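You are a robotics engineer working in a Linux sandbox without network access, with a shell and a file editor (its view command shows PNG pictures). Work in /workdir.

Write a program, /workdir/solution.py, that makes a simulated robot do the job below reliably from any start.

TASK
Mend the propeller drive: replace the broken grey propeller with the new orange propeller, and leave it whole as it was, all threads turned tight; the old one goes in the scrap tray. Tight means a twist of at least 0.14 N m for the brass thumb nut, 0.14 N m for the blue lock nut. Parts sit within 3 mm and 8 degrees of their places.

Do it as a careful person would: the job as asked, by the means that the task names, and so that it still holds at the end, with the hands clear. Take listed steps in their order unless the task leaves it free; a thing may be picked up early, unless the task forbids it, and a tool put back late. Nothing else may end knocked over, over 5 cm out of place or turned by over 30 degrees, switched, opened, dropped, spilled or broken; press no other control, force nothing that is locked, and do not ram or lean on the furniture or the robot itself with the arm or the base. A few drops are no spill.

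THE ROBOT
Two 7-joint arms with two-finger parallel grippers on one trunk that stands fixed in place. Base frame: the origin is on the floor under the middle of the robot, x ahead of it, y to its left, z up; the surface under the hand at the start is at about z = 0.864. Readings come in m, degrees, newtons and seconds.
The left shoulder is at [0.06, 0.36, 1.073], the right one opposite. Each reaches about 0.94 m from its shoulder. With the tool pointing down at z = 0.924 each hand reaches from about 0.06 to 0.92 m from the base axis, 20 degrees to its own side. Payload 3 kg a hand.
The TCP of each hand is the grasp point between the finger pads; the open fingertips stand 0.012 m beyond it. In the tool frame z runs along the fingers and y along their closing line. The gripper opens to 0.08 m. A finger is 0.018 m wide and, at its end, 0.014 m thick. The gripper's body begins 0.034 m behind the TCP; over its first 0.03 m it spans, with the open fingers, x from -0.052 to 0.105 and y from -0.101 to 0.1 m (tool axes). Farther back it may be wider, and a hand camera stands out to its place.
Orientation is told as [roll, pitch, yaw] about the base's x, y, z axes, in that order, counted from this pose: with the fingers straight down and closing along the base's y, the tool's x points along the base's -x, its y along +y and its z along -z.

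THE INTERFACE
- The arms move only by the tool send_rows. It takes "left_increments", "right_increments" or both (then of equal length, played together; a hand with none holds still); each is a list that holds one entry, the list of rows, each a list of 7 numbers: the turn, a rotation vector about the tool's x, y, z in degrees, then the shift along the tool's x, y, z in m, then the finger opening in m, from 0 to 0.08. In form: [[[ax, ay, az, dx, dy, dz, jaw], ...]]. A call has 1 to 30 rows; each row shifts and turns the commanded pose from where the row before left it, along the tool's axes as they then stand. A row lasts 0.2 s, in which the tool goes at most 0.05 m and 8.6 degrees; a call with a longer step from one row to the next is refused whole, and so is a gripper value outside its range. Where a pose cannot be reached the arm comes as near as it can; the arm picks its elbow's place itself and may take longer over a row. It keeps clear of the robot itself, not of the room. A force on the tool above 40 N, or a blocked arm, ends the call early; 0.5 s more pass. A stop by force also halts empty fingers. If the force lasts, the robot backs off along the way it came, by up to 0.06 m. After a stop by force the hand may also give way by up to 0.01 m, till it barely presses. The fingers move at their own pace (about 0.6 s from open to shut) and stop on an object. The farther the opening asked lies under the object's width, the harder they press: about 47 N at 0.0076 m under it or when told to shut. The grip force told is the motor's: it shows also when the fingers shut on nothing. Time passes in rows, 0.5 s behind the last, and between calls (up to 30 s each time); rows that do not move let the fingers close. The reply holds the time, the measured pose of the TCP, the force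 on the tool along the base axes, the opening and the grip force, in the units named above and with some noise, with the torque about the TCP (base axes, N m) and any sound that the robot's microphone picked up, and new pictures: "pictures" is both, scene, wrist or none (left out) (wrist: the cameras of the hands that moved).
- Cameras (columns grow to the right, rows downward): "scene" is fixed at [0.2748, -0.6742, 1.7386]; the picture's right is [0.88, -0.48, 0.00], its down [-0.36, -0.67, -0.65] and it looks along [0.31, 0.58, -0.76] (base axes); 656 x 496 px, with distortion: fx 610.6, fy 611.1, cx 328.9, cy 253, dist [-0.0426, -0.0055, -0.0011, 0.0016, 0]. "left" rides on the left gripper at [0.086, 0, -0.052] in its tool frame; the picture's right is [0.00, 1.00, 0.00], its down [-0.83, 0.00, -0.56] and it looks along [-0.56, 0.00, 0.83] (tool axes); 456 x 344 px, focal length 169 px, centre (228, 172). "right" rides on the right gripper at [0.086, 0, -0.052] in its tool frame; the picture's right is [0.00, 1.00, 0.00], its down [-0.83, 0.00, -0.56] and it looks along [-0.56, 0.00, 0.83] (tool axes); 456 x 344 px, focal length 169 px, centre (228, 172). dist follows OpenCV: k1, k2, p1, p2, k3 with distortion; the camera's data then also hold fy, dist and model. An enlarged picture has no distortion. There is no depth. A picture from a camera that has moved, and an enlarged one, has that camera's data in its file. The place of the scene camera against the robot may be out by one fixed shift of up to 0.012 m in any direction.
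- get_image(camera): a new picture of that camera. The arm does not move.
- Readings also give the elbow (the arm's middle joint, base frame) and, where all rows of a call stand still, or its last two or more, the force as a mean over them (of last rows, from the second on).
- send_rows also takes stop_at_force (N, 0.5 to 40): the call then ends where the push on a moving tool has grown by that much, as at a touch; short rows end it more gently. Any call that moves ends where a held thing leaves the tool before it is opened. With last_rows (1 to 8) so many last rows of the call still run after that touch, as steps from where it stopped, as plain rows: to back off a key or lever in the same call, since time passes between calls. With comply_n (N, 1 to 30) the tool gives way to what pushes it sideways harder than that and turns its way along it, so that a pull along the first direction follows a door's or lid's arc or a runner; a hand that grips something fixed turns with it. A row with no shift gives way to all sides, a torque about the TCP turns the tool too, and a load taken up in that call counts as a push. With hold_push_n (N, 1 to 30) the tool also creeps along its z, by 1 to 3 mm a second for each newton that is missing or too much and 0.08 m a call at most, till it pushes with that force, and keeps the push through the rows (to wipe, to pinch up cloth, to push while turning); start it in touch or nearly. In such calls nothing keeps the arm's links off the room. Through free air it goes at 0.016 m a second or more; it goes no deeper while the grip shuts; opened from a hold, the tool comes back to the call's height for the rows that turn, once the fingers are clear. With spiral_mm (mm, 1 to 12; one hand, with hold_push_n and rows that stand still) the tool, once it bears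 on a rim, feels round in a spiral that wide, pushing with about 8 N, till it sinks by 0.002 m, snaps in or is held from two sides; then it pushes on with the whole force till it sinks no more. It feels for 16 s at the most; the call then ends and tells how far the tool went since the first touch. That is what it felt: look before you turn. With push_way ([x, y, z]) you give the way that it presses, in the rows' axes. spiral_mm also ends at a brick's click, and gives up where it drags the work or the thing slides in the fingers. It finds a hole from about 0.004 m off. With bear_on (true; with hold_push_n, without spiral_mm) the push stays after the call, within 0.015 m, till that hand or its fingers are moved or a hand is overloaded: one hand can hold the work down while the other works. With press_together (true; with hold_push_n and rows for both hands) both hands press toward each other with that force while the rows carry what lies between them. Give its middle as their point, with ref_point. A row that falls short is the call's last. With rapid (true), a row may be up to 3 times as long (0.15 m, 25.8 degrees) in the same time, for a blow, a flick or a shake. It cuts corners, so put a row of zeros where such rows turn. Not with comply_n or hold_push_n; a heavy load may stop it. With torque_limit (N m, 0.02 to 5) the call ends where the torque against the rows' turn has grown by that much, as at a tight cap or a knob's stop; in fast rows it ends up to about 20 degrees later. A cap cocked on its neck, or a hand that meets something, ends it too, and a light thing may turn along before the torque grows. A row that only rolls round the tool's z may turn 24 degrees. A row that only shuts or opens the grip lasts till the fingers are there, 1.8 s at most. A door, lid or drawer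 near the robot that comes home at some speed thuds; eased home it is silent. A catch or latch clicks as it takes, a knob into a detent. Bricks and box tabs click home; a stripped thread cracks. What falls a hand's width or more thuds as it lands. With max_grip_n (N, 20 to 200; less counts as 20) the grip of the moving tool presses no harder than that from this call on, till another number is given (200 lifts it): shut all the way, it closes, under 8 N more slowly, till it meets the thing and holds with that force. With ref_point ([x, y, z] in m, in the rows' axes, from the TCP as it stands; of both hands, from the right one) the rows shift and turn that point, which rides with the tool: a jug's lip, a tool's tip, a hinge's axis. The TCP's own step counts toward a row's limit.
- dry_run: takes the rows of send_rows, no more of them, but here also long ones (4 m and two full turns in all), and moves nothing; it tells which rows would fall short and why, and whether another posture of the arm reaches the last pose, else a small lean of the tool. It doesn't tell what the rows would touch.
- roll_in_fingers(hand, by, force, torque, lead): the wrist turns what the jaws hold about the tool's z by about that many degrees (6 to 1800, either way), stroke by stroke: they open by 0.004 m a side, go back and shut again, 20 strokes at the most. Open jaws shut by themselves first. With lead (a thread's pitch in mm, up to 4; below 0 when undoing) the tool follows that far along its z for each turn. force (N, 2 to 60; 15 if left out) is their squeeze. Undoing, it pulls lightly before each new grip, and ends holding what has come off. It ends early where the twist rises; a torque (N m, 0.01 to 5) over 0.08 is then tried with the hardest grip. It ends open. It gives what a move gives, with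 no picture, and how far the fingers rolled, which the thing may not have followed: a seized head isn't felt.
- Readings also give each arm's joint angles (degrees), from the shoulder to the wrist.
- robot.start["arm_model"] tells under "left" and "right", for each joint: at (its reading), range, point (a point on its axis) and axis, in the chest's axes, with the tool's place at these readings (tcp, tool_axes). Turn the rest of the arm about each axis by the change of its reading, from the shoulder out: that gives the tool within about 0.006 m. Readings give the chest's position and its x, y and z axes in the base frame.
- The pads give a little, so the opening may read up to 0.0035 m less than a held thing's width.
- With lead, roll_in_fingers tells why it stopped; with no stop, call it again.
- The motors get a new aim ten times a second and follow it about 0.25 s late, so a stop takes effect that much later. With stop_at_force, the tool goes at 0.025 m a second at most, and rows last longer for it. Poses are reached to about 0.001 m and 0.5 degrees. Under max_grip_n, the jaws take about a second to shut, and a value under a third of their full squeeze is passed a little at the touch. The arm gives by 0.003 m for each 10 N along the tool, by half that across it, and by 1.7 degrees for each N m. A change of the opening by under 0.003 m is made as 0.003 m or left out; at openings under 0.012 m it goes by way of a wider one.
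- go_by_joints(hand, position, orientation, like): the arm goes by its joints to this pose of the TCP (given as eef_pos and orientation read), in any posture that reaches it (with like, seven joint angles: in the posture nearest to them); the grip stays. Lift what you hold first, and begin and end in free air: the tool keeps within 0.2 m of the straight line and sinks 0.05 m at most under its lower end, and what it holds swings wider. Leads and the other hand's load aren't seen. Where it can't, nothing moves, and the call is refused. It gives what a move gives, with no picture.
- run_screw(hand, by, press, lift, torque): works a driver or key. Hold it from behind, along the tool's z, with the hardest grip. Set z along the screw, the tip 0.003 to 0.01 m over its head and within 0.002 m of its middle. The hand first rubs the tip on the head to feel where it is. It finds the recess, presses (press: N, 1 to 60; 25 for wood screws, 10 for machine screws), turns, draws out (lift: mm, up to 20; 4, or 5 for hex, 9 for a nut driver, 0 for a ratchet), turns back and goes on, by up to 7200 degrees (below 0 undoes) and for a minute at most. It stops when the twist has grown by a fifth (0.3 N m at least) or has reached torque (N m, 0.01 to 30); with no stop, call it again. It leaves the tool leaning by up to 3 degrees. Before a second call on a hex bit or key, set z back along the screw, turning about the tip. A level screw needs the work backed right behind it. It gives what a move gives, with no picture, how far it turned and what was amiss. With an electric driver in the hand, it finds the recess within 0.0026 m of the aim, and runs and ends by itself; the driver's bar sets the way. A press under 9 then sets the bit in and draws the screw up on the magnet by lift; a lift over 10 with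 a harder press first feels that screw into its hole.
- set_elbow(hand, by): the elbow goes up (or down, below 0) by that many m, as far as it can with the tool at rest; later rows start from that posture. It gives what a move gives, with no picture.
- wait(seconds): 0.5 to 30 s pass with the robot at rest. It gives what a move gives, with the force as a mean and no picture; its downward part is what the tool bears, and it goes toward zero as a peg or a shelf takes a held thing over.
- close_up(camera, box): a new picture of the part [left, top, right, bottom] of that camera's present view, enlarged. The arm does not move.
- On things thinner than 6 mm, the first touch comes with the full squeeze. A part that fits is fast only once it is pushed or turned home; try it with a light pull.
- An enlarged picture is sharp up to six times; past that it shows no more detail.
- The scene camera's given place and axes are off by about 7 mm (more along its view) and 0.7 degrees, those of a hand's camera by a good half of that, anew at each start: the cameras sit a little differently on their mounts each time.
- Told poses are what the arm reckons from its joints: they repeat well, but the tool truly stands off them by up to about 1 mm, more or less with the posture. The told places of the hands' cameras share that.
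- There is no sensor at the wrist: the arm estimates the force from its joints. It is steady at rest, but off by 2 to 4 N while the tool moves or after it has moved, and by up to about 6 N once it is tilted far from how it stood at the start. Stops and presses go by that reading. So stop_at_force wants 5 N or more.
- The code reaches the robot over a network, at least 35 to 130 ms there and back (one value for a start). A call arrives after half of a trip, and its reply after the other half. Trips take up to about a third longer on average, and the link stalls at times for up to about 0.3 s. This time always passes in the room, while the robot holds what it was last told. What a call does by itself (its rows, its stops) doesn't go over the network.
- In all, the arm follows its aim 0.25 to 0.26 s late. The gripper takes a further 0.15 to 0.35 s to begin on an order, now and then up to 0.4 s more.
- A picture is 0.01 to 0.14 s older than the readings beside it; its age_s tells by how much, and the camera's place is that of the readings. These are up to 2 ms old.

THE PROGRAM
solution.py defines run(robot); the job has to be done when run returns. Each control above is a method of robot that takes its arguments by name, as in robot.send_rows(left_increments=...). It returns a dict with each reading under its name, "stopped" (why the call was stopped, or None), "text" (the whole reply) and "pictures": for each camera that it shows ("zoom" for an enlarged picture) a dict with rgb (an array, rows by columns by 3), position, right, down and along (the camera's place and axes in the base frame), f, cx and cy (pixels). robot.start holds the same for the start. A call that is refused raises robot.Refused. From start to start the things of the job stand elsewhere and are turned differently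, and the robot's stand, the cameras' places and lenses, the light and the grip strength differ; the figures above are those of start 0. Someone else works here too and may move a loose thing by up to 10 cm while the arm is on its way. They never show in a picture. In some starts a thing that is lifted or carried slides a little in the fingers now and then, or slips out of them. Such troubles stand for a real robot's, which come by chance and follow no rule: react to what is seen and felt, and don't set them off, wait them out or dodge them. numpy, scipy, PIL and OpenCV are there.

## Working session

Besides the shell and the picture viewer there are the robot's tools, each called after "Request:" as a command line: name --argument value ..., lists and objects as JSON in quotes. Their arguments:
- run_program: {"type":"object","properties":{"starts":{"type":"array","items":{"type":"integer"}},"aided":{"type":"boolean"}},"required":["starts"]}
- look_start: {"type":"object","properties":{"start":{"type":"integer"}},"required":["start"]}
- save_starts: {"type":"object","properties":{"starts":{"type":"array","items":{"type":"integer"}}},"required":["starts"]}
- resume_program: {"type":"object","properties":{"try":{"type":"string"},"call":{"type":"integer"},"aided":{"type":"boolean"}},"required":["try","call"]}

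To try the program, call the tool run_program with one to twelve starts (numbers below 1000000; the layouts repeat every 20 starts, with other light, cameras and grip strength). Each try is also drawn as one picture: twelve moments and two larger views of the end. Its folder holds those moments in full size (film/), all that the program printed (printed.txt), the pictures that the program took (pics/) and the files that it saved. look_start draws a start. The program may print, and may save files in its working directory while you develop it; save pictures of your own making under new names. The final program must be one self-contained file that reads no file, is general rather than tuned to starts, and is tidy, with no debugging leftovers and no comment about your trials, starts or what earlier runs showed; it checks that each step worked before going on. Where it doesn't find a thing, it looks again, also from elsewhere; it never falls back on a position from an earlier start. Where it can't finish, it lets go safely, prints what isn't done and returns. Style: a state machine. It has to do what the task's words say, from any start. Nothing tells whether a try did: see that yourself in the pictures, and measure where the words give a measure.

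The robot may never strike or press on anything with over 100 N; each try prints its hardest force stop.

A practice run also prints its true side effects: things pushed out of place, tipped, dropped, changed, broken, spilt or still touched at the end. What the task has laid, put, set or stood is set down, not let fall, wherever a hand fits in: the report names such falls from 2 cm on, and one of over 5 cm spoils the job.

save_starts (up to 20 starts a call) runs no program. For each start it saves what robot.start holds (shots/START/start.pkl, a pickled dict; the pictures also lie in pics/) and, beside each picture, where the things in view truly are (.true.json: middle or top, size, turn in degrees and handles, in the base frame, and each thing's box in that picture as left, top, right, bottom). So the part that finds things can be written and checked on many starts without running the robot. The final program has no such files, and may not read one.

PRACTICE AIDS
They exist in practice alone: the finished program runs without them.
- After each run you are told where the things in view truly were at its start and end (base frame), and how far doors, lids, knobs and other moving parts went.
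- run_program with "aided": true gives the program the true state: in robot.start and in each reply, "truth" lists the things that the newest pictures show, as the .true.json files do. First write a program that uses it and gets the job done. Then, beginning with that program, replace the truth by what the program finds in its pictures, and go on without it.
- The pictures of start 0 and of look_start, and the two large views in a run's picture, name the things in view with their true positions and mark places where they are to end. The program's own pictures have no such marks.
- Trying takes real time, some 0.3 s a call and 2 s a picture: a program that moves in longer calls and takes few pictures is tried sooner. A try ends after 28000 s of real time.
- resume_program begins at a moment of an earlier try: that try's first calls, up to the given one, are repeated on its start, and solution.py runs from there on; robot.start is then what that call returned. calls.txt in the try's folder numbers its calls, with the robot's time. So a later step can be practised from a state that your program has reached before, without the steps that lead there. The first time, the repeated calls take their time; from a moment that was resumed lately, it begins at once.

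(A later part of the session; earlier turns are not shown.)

Request:
run_program --starts '[64,65,66,67,68,69,70,71,72,73,74,75]'

```text
start 64: the program ran to its end; ended at 815 s after 467 calls; force stops 0; side effects: none; picture: runs/042_start64/film.png
truly, at the start (base frame, m): new orange propeller middle [0.63, -0.28, 0.89], turned -90.0 degrees; spinner cone middle [0.675, 0.02, 1.013], turned -90.0 degrees; broken grey propeller middle [0.675, 0.038, 0.982], turned -90.0 degrees; scrap tray top [0.645, 0.36, 0.868], turned -90.0 degrees; propeller leaflet middle [0.785, -0.324, 0.997], turned -85.0 degrees
truly, at the end (base frame, m): new orange propeller middle [0.675, 0.02, 0.982], turned -91.0 degrees; propeller washer middle [0.675, 0.019, 0.991], turned -90.0 degrees; brass thumb nut middle [0.675, 0.02, 0.999], turned 52.0 degrees; blue lock nut middle [0.675, 0.02, 1.01], turned 49.0 degrees; spinner cone middle [0.675, 0.02, 1.013], turned -91.0 degrees; broken grey propeller middle [0.647, 0.376, 0.874], turned -89.0 degrees; scrap tray top [0.645, 0.36, 0.868], turned -90.0 degrees; scrap tray middle [0.645, 0.36, 0.875], turned -90.0 degrees; propeller leaflet middle [0.785, -0.324, 0.997], turned -85.0 degrees
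truly, parts that move: upper right workbench drawer slides from 0 (shut) to 300 (open) mm: 0 at the start, 0 to 0 on the way, 0 at the end; lower right workbench drawer slides from 0 (shut) to 300 (open) mm: 0 at the start, 0 to 0 on the way, 0 at the end; vice jaw slides from 0 (shut) to 80 (open) mm: 0 at the start, 0 to 0 on the way, 0 at the end; upper left workbench drawer slides from 0 (shut) to 300 (open) mm: 0 at the start, 0 to 0 on the way, 0 at the end; lower left workbench drawer slides from 0 (shut) to 300 (open) mm: 0 at the start, 0 to 0 on the way, 0 at the end; vice handle turns from 0 (shut) to 7200 (open) degrees: 0 at the start, 0 to 0 on the way, 0 at the end
The propeller is replaced.

start 65: the program ran to its end; ended at 808 s after 465 calls; force stops 0; side effects: none; picture: runs/042_start65/film.png
truly, at the start (base frame, m): new orange propeller middle [0.63, -0.33, 0.89], turned -90.0 degrees; spinner cone middle [0.675, -0.03, 1.013], turned -90.0 degrees; broken grey propeller middle [0.675, -0.011, 0.982], turned -90.0 degrees; scrap tray top [0.645, 0.31, 0.868], turned -90.0 degrees; scrap tray middle [0.645, 0.31, 0.875], turned -90.0 degrees
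truly, at the end (base frame, m): new orange propeller middle [0.675, -0.03, 0.982], turned -91.0 degrees; propeller washer middle [0.675, -0.031, 0.991], turned -65.0 degrees; brass thumb nut middle [0.675, -0.03, 0.999], turned 52.0 degrees; blue lock nut middle [0.675, -0.03, 1.01], turned 52.0 degrees; spinner cone middle [0.675, -0.03, 1.013], turned -90.0 degrees; broken grey propeller middle [0.647, 0.333, 0.874], turned -90.0 degrees; scrap tray top [0.645, 0.31, 0.868], turned -90.0 degrees; scrap tray middle [0.645, 0.31, 0.875], turned -90.0 degrees; propeller leaflet middle [0.794, -0.389, 0.997], turned -85.0 degrees
truly, parts that move: upper right workbench drawer slides from 0 (shut) to 300 (open) mm: 0 at the start, 0 to 0 on the way, 0 at the end; lower right workbench drawer slides from 0 (shut) to 300 (open) mm: 0 at the start, 0 to 0 on the way, 0 at the end; vice jaw slides from 0 (shut) to 80 (open) mm: 0 at the start, 0 to 0 on the way, 0 at the end; upper left workbench drawer slides from 0 (shut) to 300 (open) mm: 0 at the start, 0 to 0 on the way, 0 at the end; vice handle turns from 0 (shut) to 7200 (open) degrees: 0 at the start, 0 to 0 on the way, 0 at the end; lower left workbench drawer slides from 0 (shut) to 300 (open) mm: 0 at the start, 0 to 0 on the way, 0 at the end
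The propeller is replaced.

start 66: the program ran to its end; ended at 802 s after 467 calls; force stops 0; side effects: none; picture: runs/042_start66/film.png
truly, at the start (base frame, m): new orange propeller middle [0.63, -0.28, 0.89], turned -90.0 degrees; spinner cone middle [0.675, 0.02, 1.013], turned -90.0 degrees; broken grey propeller middle [0.675, 0.038, 0.982], turned -90.0 degrees; scrap tray top [0.645, 0.36, 0.868], turned -90.0 degrees; propeller leaflet middle [0.814, -0.323, 0.997], turned -84.0 degrees; scrap tray middle [0.645, 0.36, 0.875], turned -90.0 degrees
truly, at the end (base frame, m): new orange propeller middle [0.675, 0.02, 0.982], turned -90.0 degrees; propeller washer middle [0.675, 0.019, 0.991], turned -90.0 degrees; brass thumb nut middle [0.675, 0.02, 0.999], turned 54.0 degrees; blue lock nut middle [0.675, 0.02, 1.01], turned 48.0 degrees; spinner cone middle [0.675, 0.02, 1.013], turned -90.0 degrees; broken grey propeller middle [0.646, 0.379, 0.874], turned -90.0 degrees; scrap tray top [0.645, 0.36, 0.868], turned -90.0 degrees; scrap tray middle [0.645, 0.36, 0.875], turned -90.0 degrees; propeller leaflet middle [0.814, -0.323, 0.997], turned -84.0 degrees
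truly, parts that move: upper right workbench drawer slides from 0 (shut) to 300 (open) mm: 0 at the start, 0 to 0 on the way, 0 at the end; lower right workbench drawer slides from 0 (shut) to 300 (open) mm: 0 at the start, 0 to 0 on the way, 0 at the end; vice jaw slides from 0 (shut) to 80 (open) mm: 0 at the start, 0 to 0 on the way, 0 at the end; upper left workbench drawer slides from 0 (shut) to 300 (open) mm: 0 at the start, 0 to 0 on the way, 0 at the end; lower left workbench drawer slides from 0 (shut) to 300 (open) mm: 0 at the start, 0 to 0 on the way, 0 at the end; vice handle turns from 0 (shut) to 7200 (open) degrees: 0 at the start, 0 to 0 on the way, 0 at the end
The propeller is replaced.

start 67: the program ran to its end; ended at 1052 s after 612 calls; force stops 0; side effects: none; picture: runs/042_start67/film.png
truly, at the start (base frame, m): new orange propeller middle [0.63, -0.28, 0.89], turned -90.0 degrees; spinner cone middle [0.675, 0.02, 1.013], turned -90.0 degrees; broken grey propeller middle [0.675, 0.038, 0.982], turned -90.0 degrees; scrap tray top [0.645, 0.36, 0.868], turned -90.0 degrees
truly, at the end (base frame, m): new orange propeller middle [0.675, 0.02, 0.982], turned 90.0 degrees; propeller washer middle [0.675, 0.021, 0.991], turned -90.0 degrees; brass thumb nut middle [0.675, 0.02, 0.999], turned 50.0 degrees; blue lock nut middle [0.675, 0.02, 1.01], turned 50.0 degrees; spinner cone middle [0.675, 0.02, 1.013], turned -89.0 degrees; broken grey propeller middle [0.647, 0.38, 0.874], turned -91.0 degrees; scrap tray top [0.645, 0.36, 0.868], turned -90.0 degrees; scrap tray middle [0.645, 0.36, 0.875], turned -90.0 degrees; propeller leaflet middle [0.817, -0.303, 0.997], turned -87.0 degrees
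truly, parts that move: upper right workbench drawer slides from 0 (shut) to 300 (open) mm: 0 at the start, 0 to 0 on the way, 0 at the end; lower right workbench drawer slides from 0 (shut) to 300 (open) mm: 0 at the start, 0 to 0 on the way, 0 at the end; vice jaw slides from 0 (shut) to 80 (open) mm: 0 at the start, 0 to 0 on the way, 0 at the end; upper left workbench drawer slides from 0 (shut) to 300 (open) mm: 0 at the start, 0 to 0 on the way, 0 at the end; lower left workbench drawer slides from 0 (shut) to 300 (open) mm: 0 at the start, 0 to 0 on the way, 0 at the end; vice handle turns from 0 (shut) to 7200 (open) degrees: 0 at the start, 0 to 0 on the way, 0 at the end
MOUNT: the new propeller slipped out of the fingers
PICK_UP: the hand met something on its way to the new propeller
PICK_UP: the hand met something on its way to the new propeller
PICK_UP: the hand met something on its way to the new propeller
MOUNT: the spinner cone slipped out of the fingers
The propeller is replaced.

start 68: the program ran to its end; ended at 859 s after 526 calls; force stops 2, the hardest at 40 N; side effects: none; picture: runs/042_start68/film.png
truly, at the start (base frame, m): new orange propeller middle [0.63, -0.28, 0.89], turned -90.0 degrees; spinner cone middle [0.675, 0.02, 1.013], turned -90.0 degrees; broken grey propeller middle [0.675, 0.038, 0.982], turned -90.0 degrees; scrap tray top [0.645, 0.36, 0.868], turned -90.0 degrees; scrap tray middle [0.645, 0.36, 0.875], turned -90.0 degrees
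truly, at the end (base frame, m): new orange propeller middle [0.675, 0.02, 0.982], turned -90.0 degrees; propeller washer middle [0.674, 0.02, 0.991], turned -90.0 degrees; brass thumb nut middle [0.675, 0.02, 0.999], turned 50.0 degrees; blue lock nut middle [0.675, 0.02, 1.01], turned 50.0 degrees; spinner cone middle [0.675, 0.02, 1.013], turned -90.0 degrees; broken grey propeller middle [0.646, 0.376, 0.874], turned -90.0 degrees; scrap tray top [0.645, 0.36, 0.868], turned -90.0 degrees; scrap tray middle [0.645, 0.36, 0.875], turned -90.0 degrees; propeller leaflet middle [0.813, -0.3, 0.997], turned -89.0 degrees
truly, parts that move: upper right workbench drawer slides from 0 (shut) to 300 (open) mm: 0 at the start, 0 to 0 on the way, 0 at the end; lower right workbench drawer slides from 0 (shut) to 300 (open) mm: 0 at the start, 0 to 0 on the way, 0 at the end; upper left workbench drawer slides from 0 (shut) to 300 (open) mm: 0 at the start, 0 to 0 on the way, 0 at the end; lower left workbench drawer slides from 0 (shut) to 300 (open) mm: 0 at the start, 0 to 0 on the way, 0 at the end; vice jaw slides from 0 (shut) to 80 (open) mm: 0 at the start, 0 to 0 on the way, 0 at the end; vice handle turns from 0 (shut) to 7200 (open) degrees: 0 at the start, 0 to 0 on the way, 0 at the end
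PARK: the spinner cone slipped out of the fingers
PARK: the spinner cone slipped out of the fingers
SEAT: the left arm was stopped: stopped in row 11 (left hand): the force on the tool passed its limit at 40 N (the readings are from after the stop); the commanded pose is now the measured one
RECOVER: the left arm was stopped: stopped in row 4 (left hand): the force on the tool passed its limit at 40 N (the readings are from after the stop); the commanded pose is now the measured one
RECOVER: the blue lock nut slipped out of the fingers
The propeller is replaced.

start 69: the program ran to its end; ended at 799 s after 469 calls; force stops 0; side effects: none; picture: runs/042_start69/film.png
truly, at the start (base frame, m): new orange propeller middle [0.63, -0.28, 0.89], turned -90.0 degrees; spinner cone middle [0.675, 0.02, 1.013], turned -90.0 degrees; broken grey propeller middle [0.675, 0.039, 0.982], turned -90.0 degrees; scrap tray top [0.645, 0.36, 0.868], turned -90.0 degrees; scrap tray middle [0.645, 0.36, 0.875], turned -90.0 degrees; propeller leaflet middle [0.791, -0.315, 0.997], turned -84.0 degrees
truly, at the end (base frame, m): new orange propeller middle [0.675, 0.02, 0.982], turned -92.0 degrees; propeller washer middle [0.676, 0.02, 0.991], turned -90.0 degrees; brass thumb nut middle [0.675, 0.02, 0.999], turned 44.0 degrees; blue lock nut middle [0.675, 0.02, 1.01], turned 44.0 degrees; spinner cone middle [0.675, 0.02, 1.013], turned -90.0 degrees; broken grey propeller middle [0.645, 0.381, 0.874], turned -90.0 degrees; scrap tray top [0.645, 0.36, 0.868], turned -90.0 degrees; scrap tray middle [0.645, 0.36, 0.875], turned -90.0 degrees; propeller leaflet middle [0.791, -0.315, 0.997], turned -84.0 degrees
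truly, parts that move: upper right workbench drawer slides from 0 (shut) to 300 (open) mm: 0 at the start, 0 to 0 on the way, 0 at the end; lower right workbench drawer slides from 0 (shut) to 300 (open) mm: 0 at the start, 0 to 0 on the way, 0 at the end; vice jaw slides from 0 (shut) to 80 (open) mm: 0 at the start, 0 to 0 on the way, 0 at the end; upper left workbench drawer slides from 0 (shut) to 300 (open) mm: 0 at the start, 0 to 0 on the way, 0 at the end; lower left workbench drawer slides from 0 (shut) to 300 (open) mm: 0 at the start, 0 to 0 on the way, 0 at the end; vice handle turns from 0 (shut) to 7200 (open) degrees: 0 at the start, 0 to 0 on the way, 0 at the end
The propeller is replaced.

start 70: the program ran to its end; ended at 793 s after 462 calls; force stops 0; side effects: none; picture: runs/042_start70/film.png
truly, at the start (base frame, m): new orange propeller middle [0.63, -0.28, 0.89], turned -90.0 degrees; spinner cone middle [0.675, 0.02, 1.013], turned -90.0 degrees; broken grey propeller middle [0.675, 0.038, 0.982], turned -90.0 degrees; scrap tray top [0.645, 0.36, 0.868], turned -90.0 degrees; scrap tray middle [0.645, 0.36, 0.875], turned -90.0 degrees
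truly, at the end (base frame, m): new orange propeller middle [0.675, 0.02, 0.982], turned -90.0 degrees; propeller washer middle [0.676, 0.02, 0.991], turned -90.0 degrees; brass thumb nut middle [0.675, 0.02, 0.999], turned 51.0 degrees; blue lock nut middle [0.675, 0.02, 1.01], turned 49.0 degrees; spinner cone middle [0.675, 0.02, 1.013], turned -91.0 degrees; broken grey propeller middle [0.647, 0.378, 0.874], turned -89.0 degrees; scrap tray top [0.645, 0.36, 0.868], turned -90.0 degrees; scrap tray middle [0.645, 0.36, 0.875], turned -90.0 degrees; propeller leaflet middle [0.808, -0.35, 0.997], turned -95.0 degrees
truly, parts that move: upper right workbench drawer slides from 0 (shut) to 300 (open) mm: 0 at the start, 0 to 0 on the way, 0 at the end; lower right workbench drawer slides from 0 (shut) to 300 (open) mm: 0 at the start, 0 to 0 on the way, 0 at the end; vice jaw slides from 0 (shut) to 80 (open) mm: 0 at the start, 0 to 0 on the way, 0 at the end; upper left workbench drawer slides from 0 (shut) to 300 (open) mm: 0 at the start, 0 to 0 on the way, 0 at the end; lower left workbench drawer slides from 0 (shut) to 300 (open) mm: 0 at the start, 0 to 0 on the way, 0 at the end; vice handle turns from 0 (shut) to 7200 (open) degrees: 0 at the start, 0 to 0 on the way, 0 at the end
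The propeller is replaced.

start 71: the program ran to its end; ended at 831 s after 468 calls; force stops 0; side effects: none; picture: runs/042_start71/film.png
truly, at the start (base frame, m): new orange propeller middle [0.63, -0.28, 0.89], turned -90.0 degrees; spinner cone middle [0.675, 0.02, 1.013], turned -90.0 degrees; broken grey propeller middle [0.675, 0.038, 0.982], turned -90.0 degrees; scrap tray top [0.645, 0.36, 0.868], turned -90.0 degrees; propeller leaflet middle [0.801, -0.314, 0.997], turned -98.0 degrees
truly, at the end (base frame, m): new orange propeller middle [0.675, 0.02, 0.982], turned -90.0 degrees; propeller washer middle [0.675, 0.019, 0.991], turned -90.0 degrees; brass thumb nut middle [0.675, 0.02, 0.999], turned 50.0 degrees; blue lock nut middle [0.675, 0.02, 1.01], turned 50.0 degrees; spinner cone middle [0.675, 0.02, 1.013], turned -90.0 degrees; broken grey propeller middle [0.648, 0.381, 0.874], turned -90.0 degrees; scrap tray top [0.645, 0.36, 0.868], turned -90.0 degrees; scrap tray middle [0.645, 0.36, 0.875], turned -90.0 degrees; propeller leaflet middle [0.801, -0.314, 0.997], turned -98.0 degrees
truly, parts that move: upper right workbench drawer slides from 0 (shut) to 300 (open) mm: 0 at the start, 0 to 0 on the way, 0 at the end; lower right workbench drawer slides from 0 (shut) to 300 (open) mm: 0 at the start, 0 to 0 on the way, 0 at the end; vice jaw slides from 0 (shut) to 80 (open) mm: 0 at the start, 0 to 0 on the way, 0 at the end; upper left workbench drawer slides from 0 (shut) to 300 (open) mm: 0 at the start, 0 to 0 on the way, 0 at the end; lower left workbench drawer slides from 0 (shut) to 300 (open) mm: 0 at the start, 0 to 0 on the way, 0 at the end; vice handle turns from 0 (shut) to 7200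 (open) degrees: 0 at the start, 0 to 0 on the way, 0 at the end
The propeller is replaced.

start 72: the program ran to its end; ended at 811 s after 465 calls; force stops 0; side effects: none; picture: runs/042_start72/film.png
truly, at the start (base frame, m): new orange propeller middle [0.63, -0.33, 0.89], turned -90.0 degrees; spinner cone middle [0.675, -0.03, 1.013], turned -90.0 degrees; broken grey propeller middle [0.675, -0.012, 0.982], turned -90.0 degrees; scrap tray top [0.645, 0.31, 0.868], turned -90.0 degrees; scrap tray middle [0.645, 0.31, 0.875], turned -90.0 degrees
truly, at the end (base frame, m): new orange propeller middle [0.675, -0.03, 0.982], turned -90.0 degrees; propeller washer middle [0.675, -0.03, 0.991], turned -90.0 degrees; brass thumb nut middle [0.675, -0.03, 0.999], turned 52.0 degrees; blue lock nut middle [0.675, -0.03, 1.01], turned 51.0 degrees; spinner cone middle [0.675, -0.03, 1.013], turned -90.0 degrees; broken grey propeller middle [0.646, 0.329, 0.874], turned -90.0 degrees; scrap tray top [0.645, 0.31, 0.868], turned -90.0 degrees; scrap tray middle [0.645, 0.31, 0.875], turned -90.0 degrees; propeller leaflet middle [0.8, -0.386, 0.997], turned -95.0 degrees
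truly, parts that move: upper right workbench drawer slides from 0 (shut) to 300 (open) mm: 0 at the start, 0 to 0 on the way, 0 at the end; lower right workbench drawer slides from 0 (shut) to 300 (open) mm: 0 at the start, 0 to 0 on the way, 0 at the end; vice jaw slides from 0 (shut) to 80 (open) mm: 0 at the start, 0 to 0 on the way, 0 at the end; upper left workbench drawer slides from 0 (shut) to 300 (open) mm: 0 at the start, 0 to 0 on the way, 0 at the end; vice handle turns from 0 (shut) to 7200 (open) degrees: 0 at the start, 0 to 0 on the way, 0 at the end; lower left workbench drawer slides from 0 (shut) to 300 (open) mm: 0 at the start, 0 to 0 on the way, 0 at the end
The propeller is replaced.

start 73: the program ran to its end; ended at 825 s after 482 calls; force stops 0; side effects: none; picture: runs/042_start73/film.png
truly, at the start (base frame, m): new orange propeller middle [0.63, -0.28, 0.89], turned -90.0 degrees; spinner cone middle [0.675, 0.02, 1.013], turned -90.0 degrees; broken grey propeller middle [0.675, 0.039, 0.982], turned -90.0 degrees; scrap tray top [0.645, 0.36, 0.868], turned -90.0 degrees
truly, at the end (base frame, m): new orange propeller middle [0.675, 0.02, 0.982], turned -90.0 degrees; propeller washer middle [0.676, 0.02, 0.991], turned -90.0 degrees; brass thumb nut middle [0.675, 0.02, 0.999], turned 50.0 degrees; blue lock nut middle [0.675, 0.02, 1.01], turned -20.0 degrees; spinner cone middle [0.675, 0.02, 1.013], turned -91.0 degrees; broken grey propeller middle [0.644, 0.382, 0.874], turned -90.0 degrees; scrap tray top [0.645, 0.36, 0.868], turned -90.0 degrees; scrap tray middle [0.645, 0.36, 0.875], turned -90.0 degrees; propeller leaflet middle [0.806, -0.35, 0.997], turned -95.0 degrees
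truly, parts that move: upper right workbench drawer slides from 0 (shut) to 300 (open) mm: 0 at the start, 0 to 0 on the way, 0 at the end; lower right workbench drawer slides from 0 (shut) to 300 (open) mm: 0 at the start, 0 to 0 on the way, 0 at the end; vice jaw slides from 0 (shut) to 80 (open) mm: 0 at the start, 0 to 0 on the way, 0 at the end; upper left workbench drawer slides from 0 (shut) to 300 (open) mm: 0 at the start, 0 to 0 on the way, 0 at the end; lower left workbench drawer slides from 0 (shut) to 300 (open) mm: 0 at the start, 0 to 0 on the way, 0 at the end; vice handle turns from 0 (shut) to 7200 (open) degrees: 0 at the start, 0 to 0 on the way, 0 at the end
PICK_UP: the fingers missed the brass thumb nut
The propeller is replaced.

start 74: the program ran to its end; ended at 828 s after 464 calls; force stops 0; side effects: none; picture: runs/042_start74/film.png
truly, at the start (base frame, m): new orange propeller middle [0.63, -0.28, 0.89], turned -90.0 degrees; spinner cone middle [0.675, 0.02, 1.013], turned -90.0 degrees; broken grey propeller middle [0.675, 0.038, 0.982], turned -90.0 degrees; scrap tray top [0.645, 0.36, 0.868], turned -90.0 degrees
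truly, at the end (base frame, m): new orange propeller middle [0.675, 0.02, 0.982], turned -90.0 degrees; propeller washer middle [0.675, 0.019, 0.991], turned -90.0 degrees; brass thumb nut middle [0.675, 0.02, 0.999], turned 53.0 degrees; blue lock nut middle [0.675, 0.02, 1.01], turned 49.0 degrees; spinner cone middle [0.675, 0.02, 1.013], turned -91.0 degrees; broken grey propeller middle [0.648, 0.379, 0.874], turned -91.0 degrees; scrap tray top [0.645, 0.36, 0.868], turned -90.0 degrees; scrap tray middle [0.645, 0.36, 0.875], turned -90.0 degrees; propeller leaflet middle [0.792, -0.328, 0.997], turned -99.0 degrees
truly, parts that move: upper right workbench drawer slides from 0 (shut) to 300 (open) mm: 0 at the start, 0 to 0 on the way, 0 at the end; lower right workbench drawer slides from 0 (shut) to 300 (open) mm: 0 at the start, 0 to 0 on the way, 0 at the end; vice jaw slides from 0 (shut) to 80 (open) mm: 0 at the start, 0 to 0 on the way, 0 at the end; upper left workbench drawer slides from 0 (shut) to 300 (open) mm: 0 at the start, 0 to 0 on the way, 0 at the end; lower left workbench drawer slides from 0 (shut) to 300 (open) mm: 0 at the start, 0 to 0 on the way, 0 at the end; vice handle turns from 0 (shut) to 7200 (open) degrees: 0 at the start, 0 to 0 on the way, 0 at the end
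The propeller is replaced.

start 75: the program ran to its end; ended at 820 s after 492 calls; force stops 0; side effects: none; picture: runs/042_start75/film.png
truly, at the start (base frame, m): new orange propeller middle [0.63, -0.28, 0.89], turned -90.0 degrees; spinner cone middle [0.675, 0.02, 1.013], turned -90.0 degrees; broken grey propeller middle [0.675, 0.038, 0.982], turned -90.0 degrees; scrap tray top [0.645, 0.36, 0.868], turned -90.0 degrees
truly, at the end (base frame, m): new orange propeller middle [0.675, 0.019, 0.982], turned -90.0 degrees; propeller washer middle [0.674, 0.02, 0.991], turned -90.0 degrees; brass thumb nut middle [0.675, 0.02, 0.999], turned 50.0 degrees; blue lock nut middle [0.675, 0.02, 1.01], turned 48.0 degrees; spinner cone middle [0.675, 0.02, 1.013], turned -90.0 degrees; broken grey propeller middle [0.644, 0.379, 0.874], turned -90.0 degrees; scrap tray top [0.645, 0.36, 0.868], turned -90.0 degrees; scrap tray middle [0.645, 0.36, 0.875], turned -90.0 degrees; propeller leaflet middle [0.777, -0.329, 0.997], turned -93.0 degrees
truly, parts that move: upper right workbench drawer slides from 0 (shut) to 300 (open) mm: 0 at the start, 0 to 0 on the way, 0 at the end; lower right workbench drawer slides from 0 (shut) to 300 (open) mm: 0 at the start, 0 to 0 on the way, 0 at the end; vice jaw slides from 0 (shut) to 80 (open) mm: 0 at the start, 0 to 0 on the way, 0 at the end; upper left workbench drawer slides from 0 (shut) to 300 (open) mm: 0 at the start, 0 to 0 on the way, 0 at the end; lower left workbench drawer slides from 0 (shut) to 300 (open) mm: 0 at the start, 0 to 0 on the way, 0 at the end; vice handle turns from 0 (shut) to 7200 (open) degrees: 0 at the start, 0 to 0 on the way, 0 at the end
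PICK_UP: the spinner cone is not where it was
The propeller is replaced.
```

```bash
cd /workdir && wc -l runs/042_start{67,68,73}/calls.txt; head -3 runs/042_start68/calls.txt | cut -c1-300; grep -n "roll_in\|40 N" runs/042_start68/calls.txt | cut -c1-260; grep -n "roll_in" runs/042_start73/calls.txt | cut -c1-260
```

```text
  612 runs/042_start67/calls.txt
  526 runs/042_start68/calls.txt
  482 runs/042_start73/calls.txt
 1620 total
1 0.9 s send_rows
2 2.0 s send_rows
3 2.1 s get_image
397:397 646.0 s roll_in_fingers
484:484 801.8 s roll_in_fingers
370:370 622.7 s roll_in_fingers
440:440 764.6 s roll_in_fingers
```

```bash
cd /workdir && cmp solution.py old/final_042.py && echo same && ls && wc -l solution.py && ls runs 2>/dev/null | tail
```

```text
same
__pycache__
build.sh
crop.py
dev.py
drops.py
e.py
e1.py
e2.py
ed.py
final.py
lib0.py
log.txt
mkx.py
mont.py
old
pics
pm.py
pm2.py
runs
shots
show.sh
slips.py
solution.py
src
start0
t10.py
t11.py
t12.py
t13.py
t14.py
t15.py
t16.py
t17.py
t18.py
t2.py
t3.py
t4.py
t5.py
t6.py
t7.py
t8.py
t9.py
t_cone.py
t_vis.py
tmp
v.png
x1.py
1525 solution.py
042_start66
042_start67
042_start68
042_start69
042_start70
042_start71
042_start72
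042_start73
042_start74
042_start75
```

```bash
cd /workdir && ls runs/042_start67 runs/042_start67/film | head -60; cat runs/042_start67/printed.txt | tail -40; echo ----; cat runs/042_start68/printed.txt | tail -40; echo ---; cat runs/042_start73/printed.txt | tail -30; tail -5 runs/042_start67/calls.txt
```

```text
runs/042_start67:
calls.txt
film
film.png
pics
printed.txt
solution.py

runs/042_start67/film:
00_0s.png
01_41s.png
02_77s.png
03_126s.png
04_183s.png
05_257s.png
06_356s.png
07_491s.png
08_644s.png
09_796s.png
10_933s.png
11_1052s.png
MOUNT: the new propeller slipped out of the fingers
PICK_UP: the hand met something on its way to the new propeller
PICK_UP: the hand met something on its way to the new propeller
PICK_UP: the hand met something on its way to the new propeller
MOUNT: the spinner cone slipped out of the fingers
The propeller is replaced.
----
PARK: the spinner cone slipped out of the fingers
PARK: the spinner cone slipped out of the fingers
SEAT: the left arm was stopped: stopped in row 11 (left hand): the force on the tool passed its limit at 40 N (the readings are from after the stop); the commanded pose is now the measured one
RECOVER: the left arm was stopped: stopped in row 4 (left hand): the force on the tool passed its limit at 40 N (the readings are from after the stop); the commanded pose is now the measured one
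RECOVER: the blue lock nut slipped out of the fingers
The propeller is replaced.
---
PICK_UP: the fingers missed the brass thumb nut
The propeller is replaced.
608 1046.6 s send_rows
609 1047.8 s send_rows
610 1049.2 s send_rows
611 1051.6 s send_rows
612 1052.4 s send_rows
```

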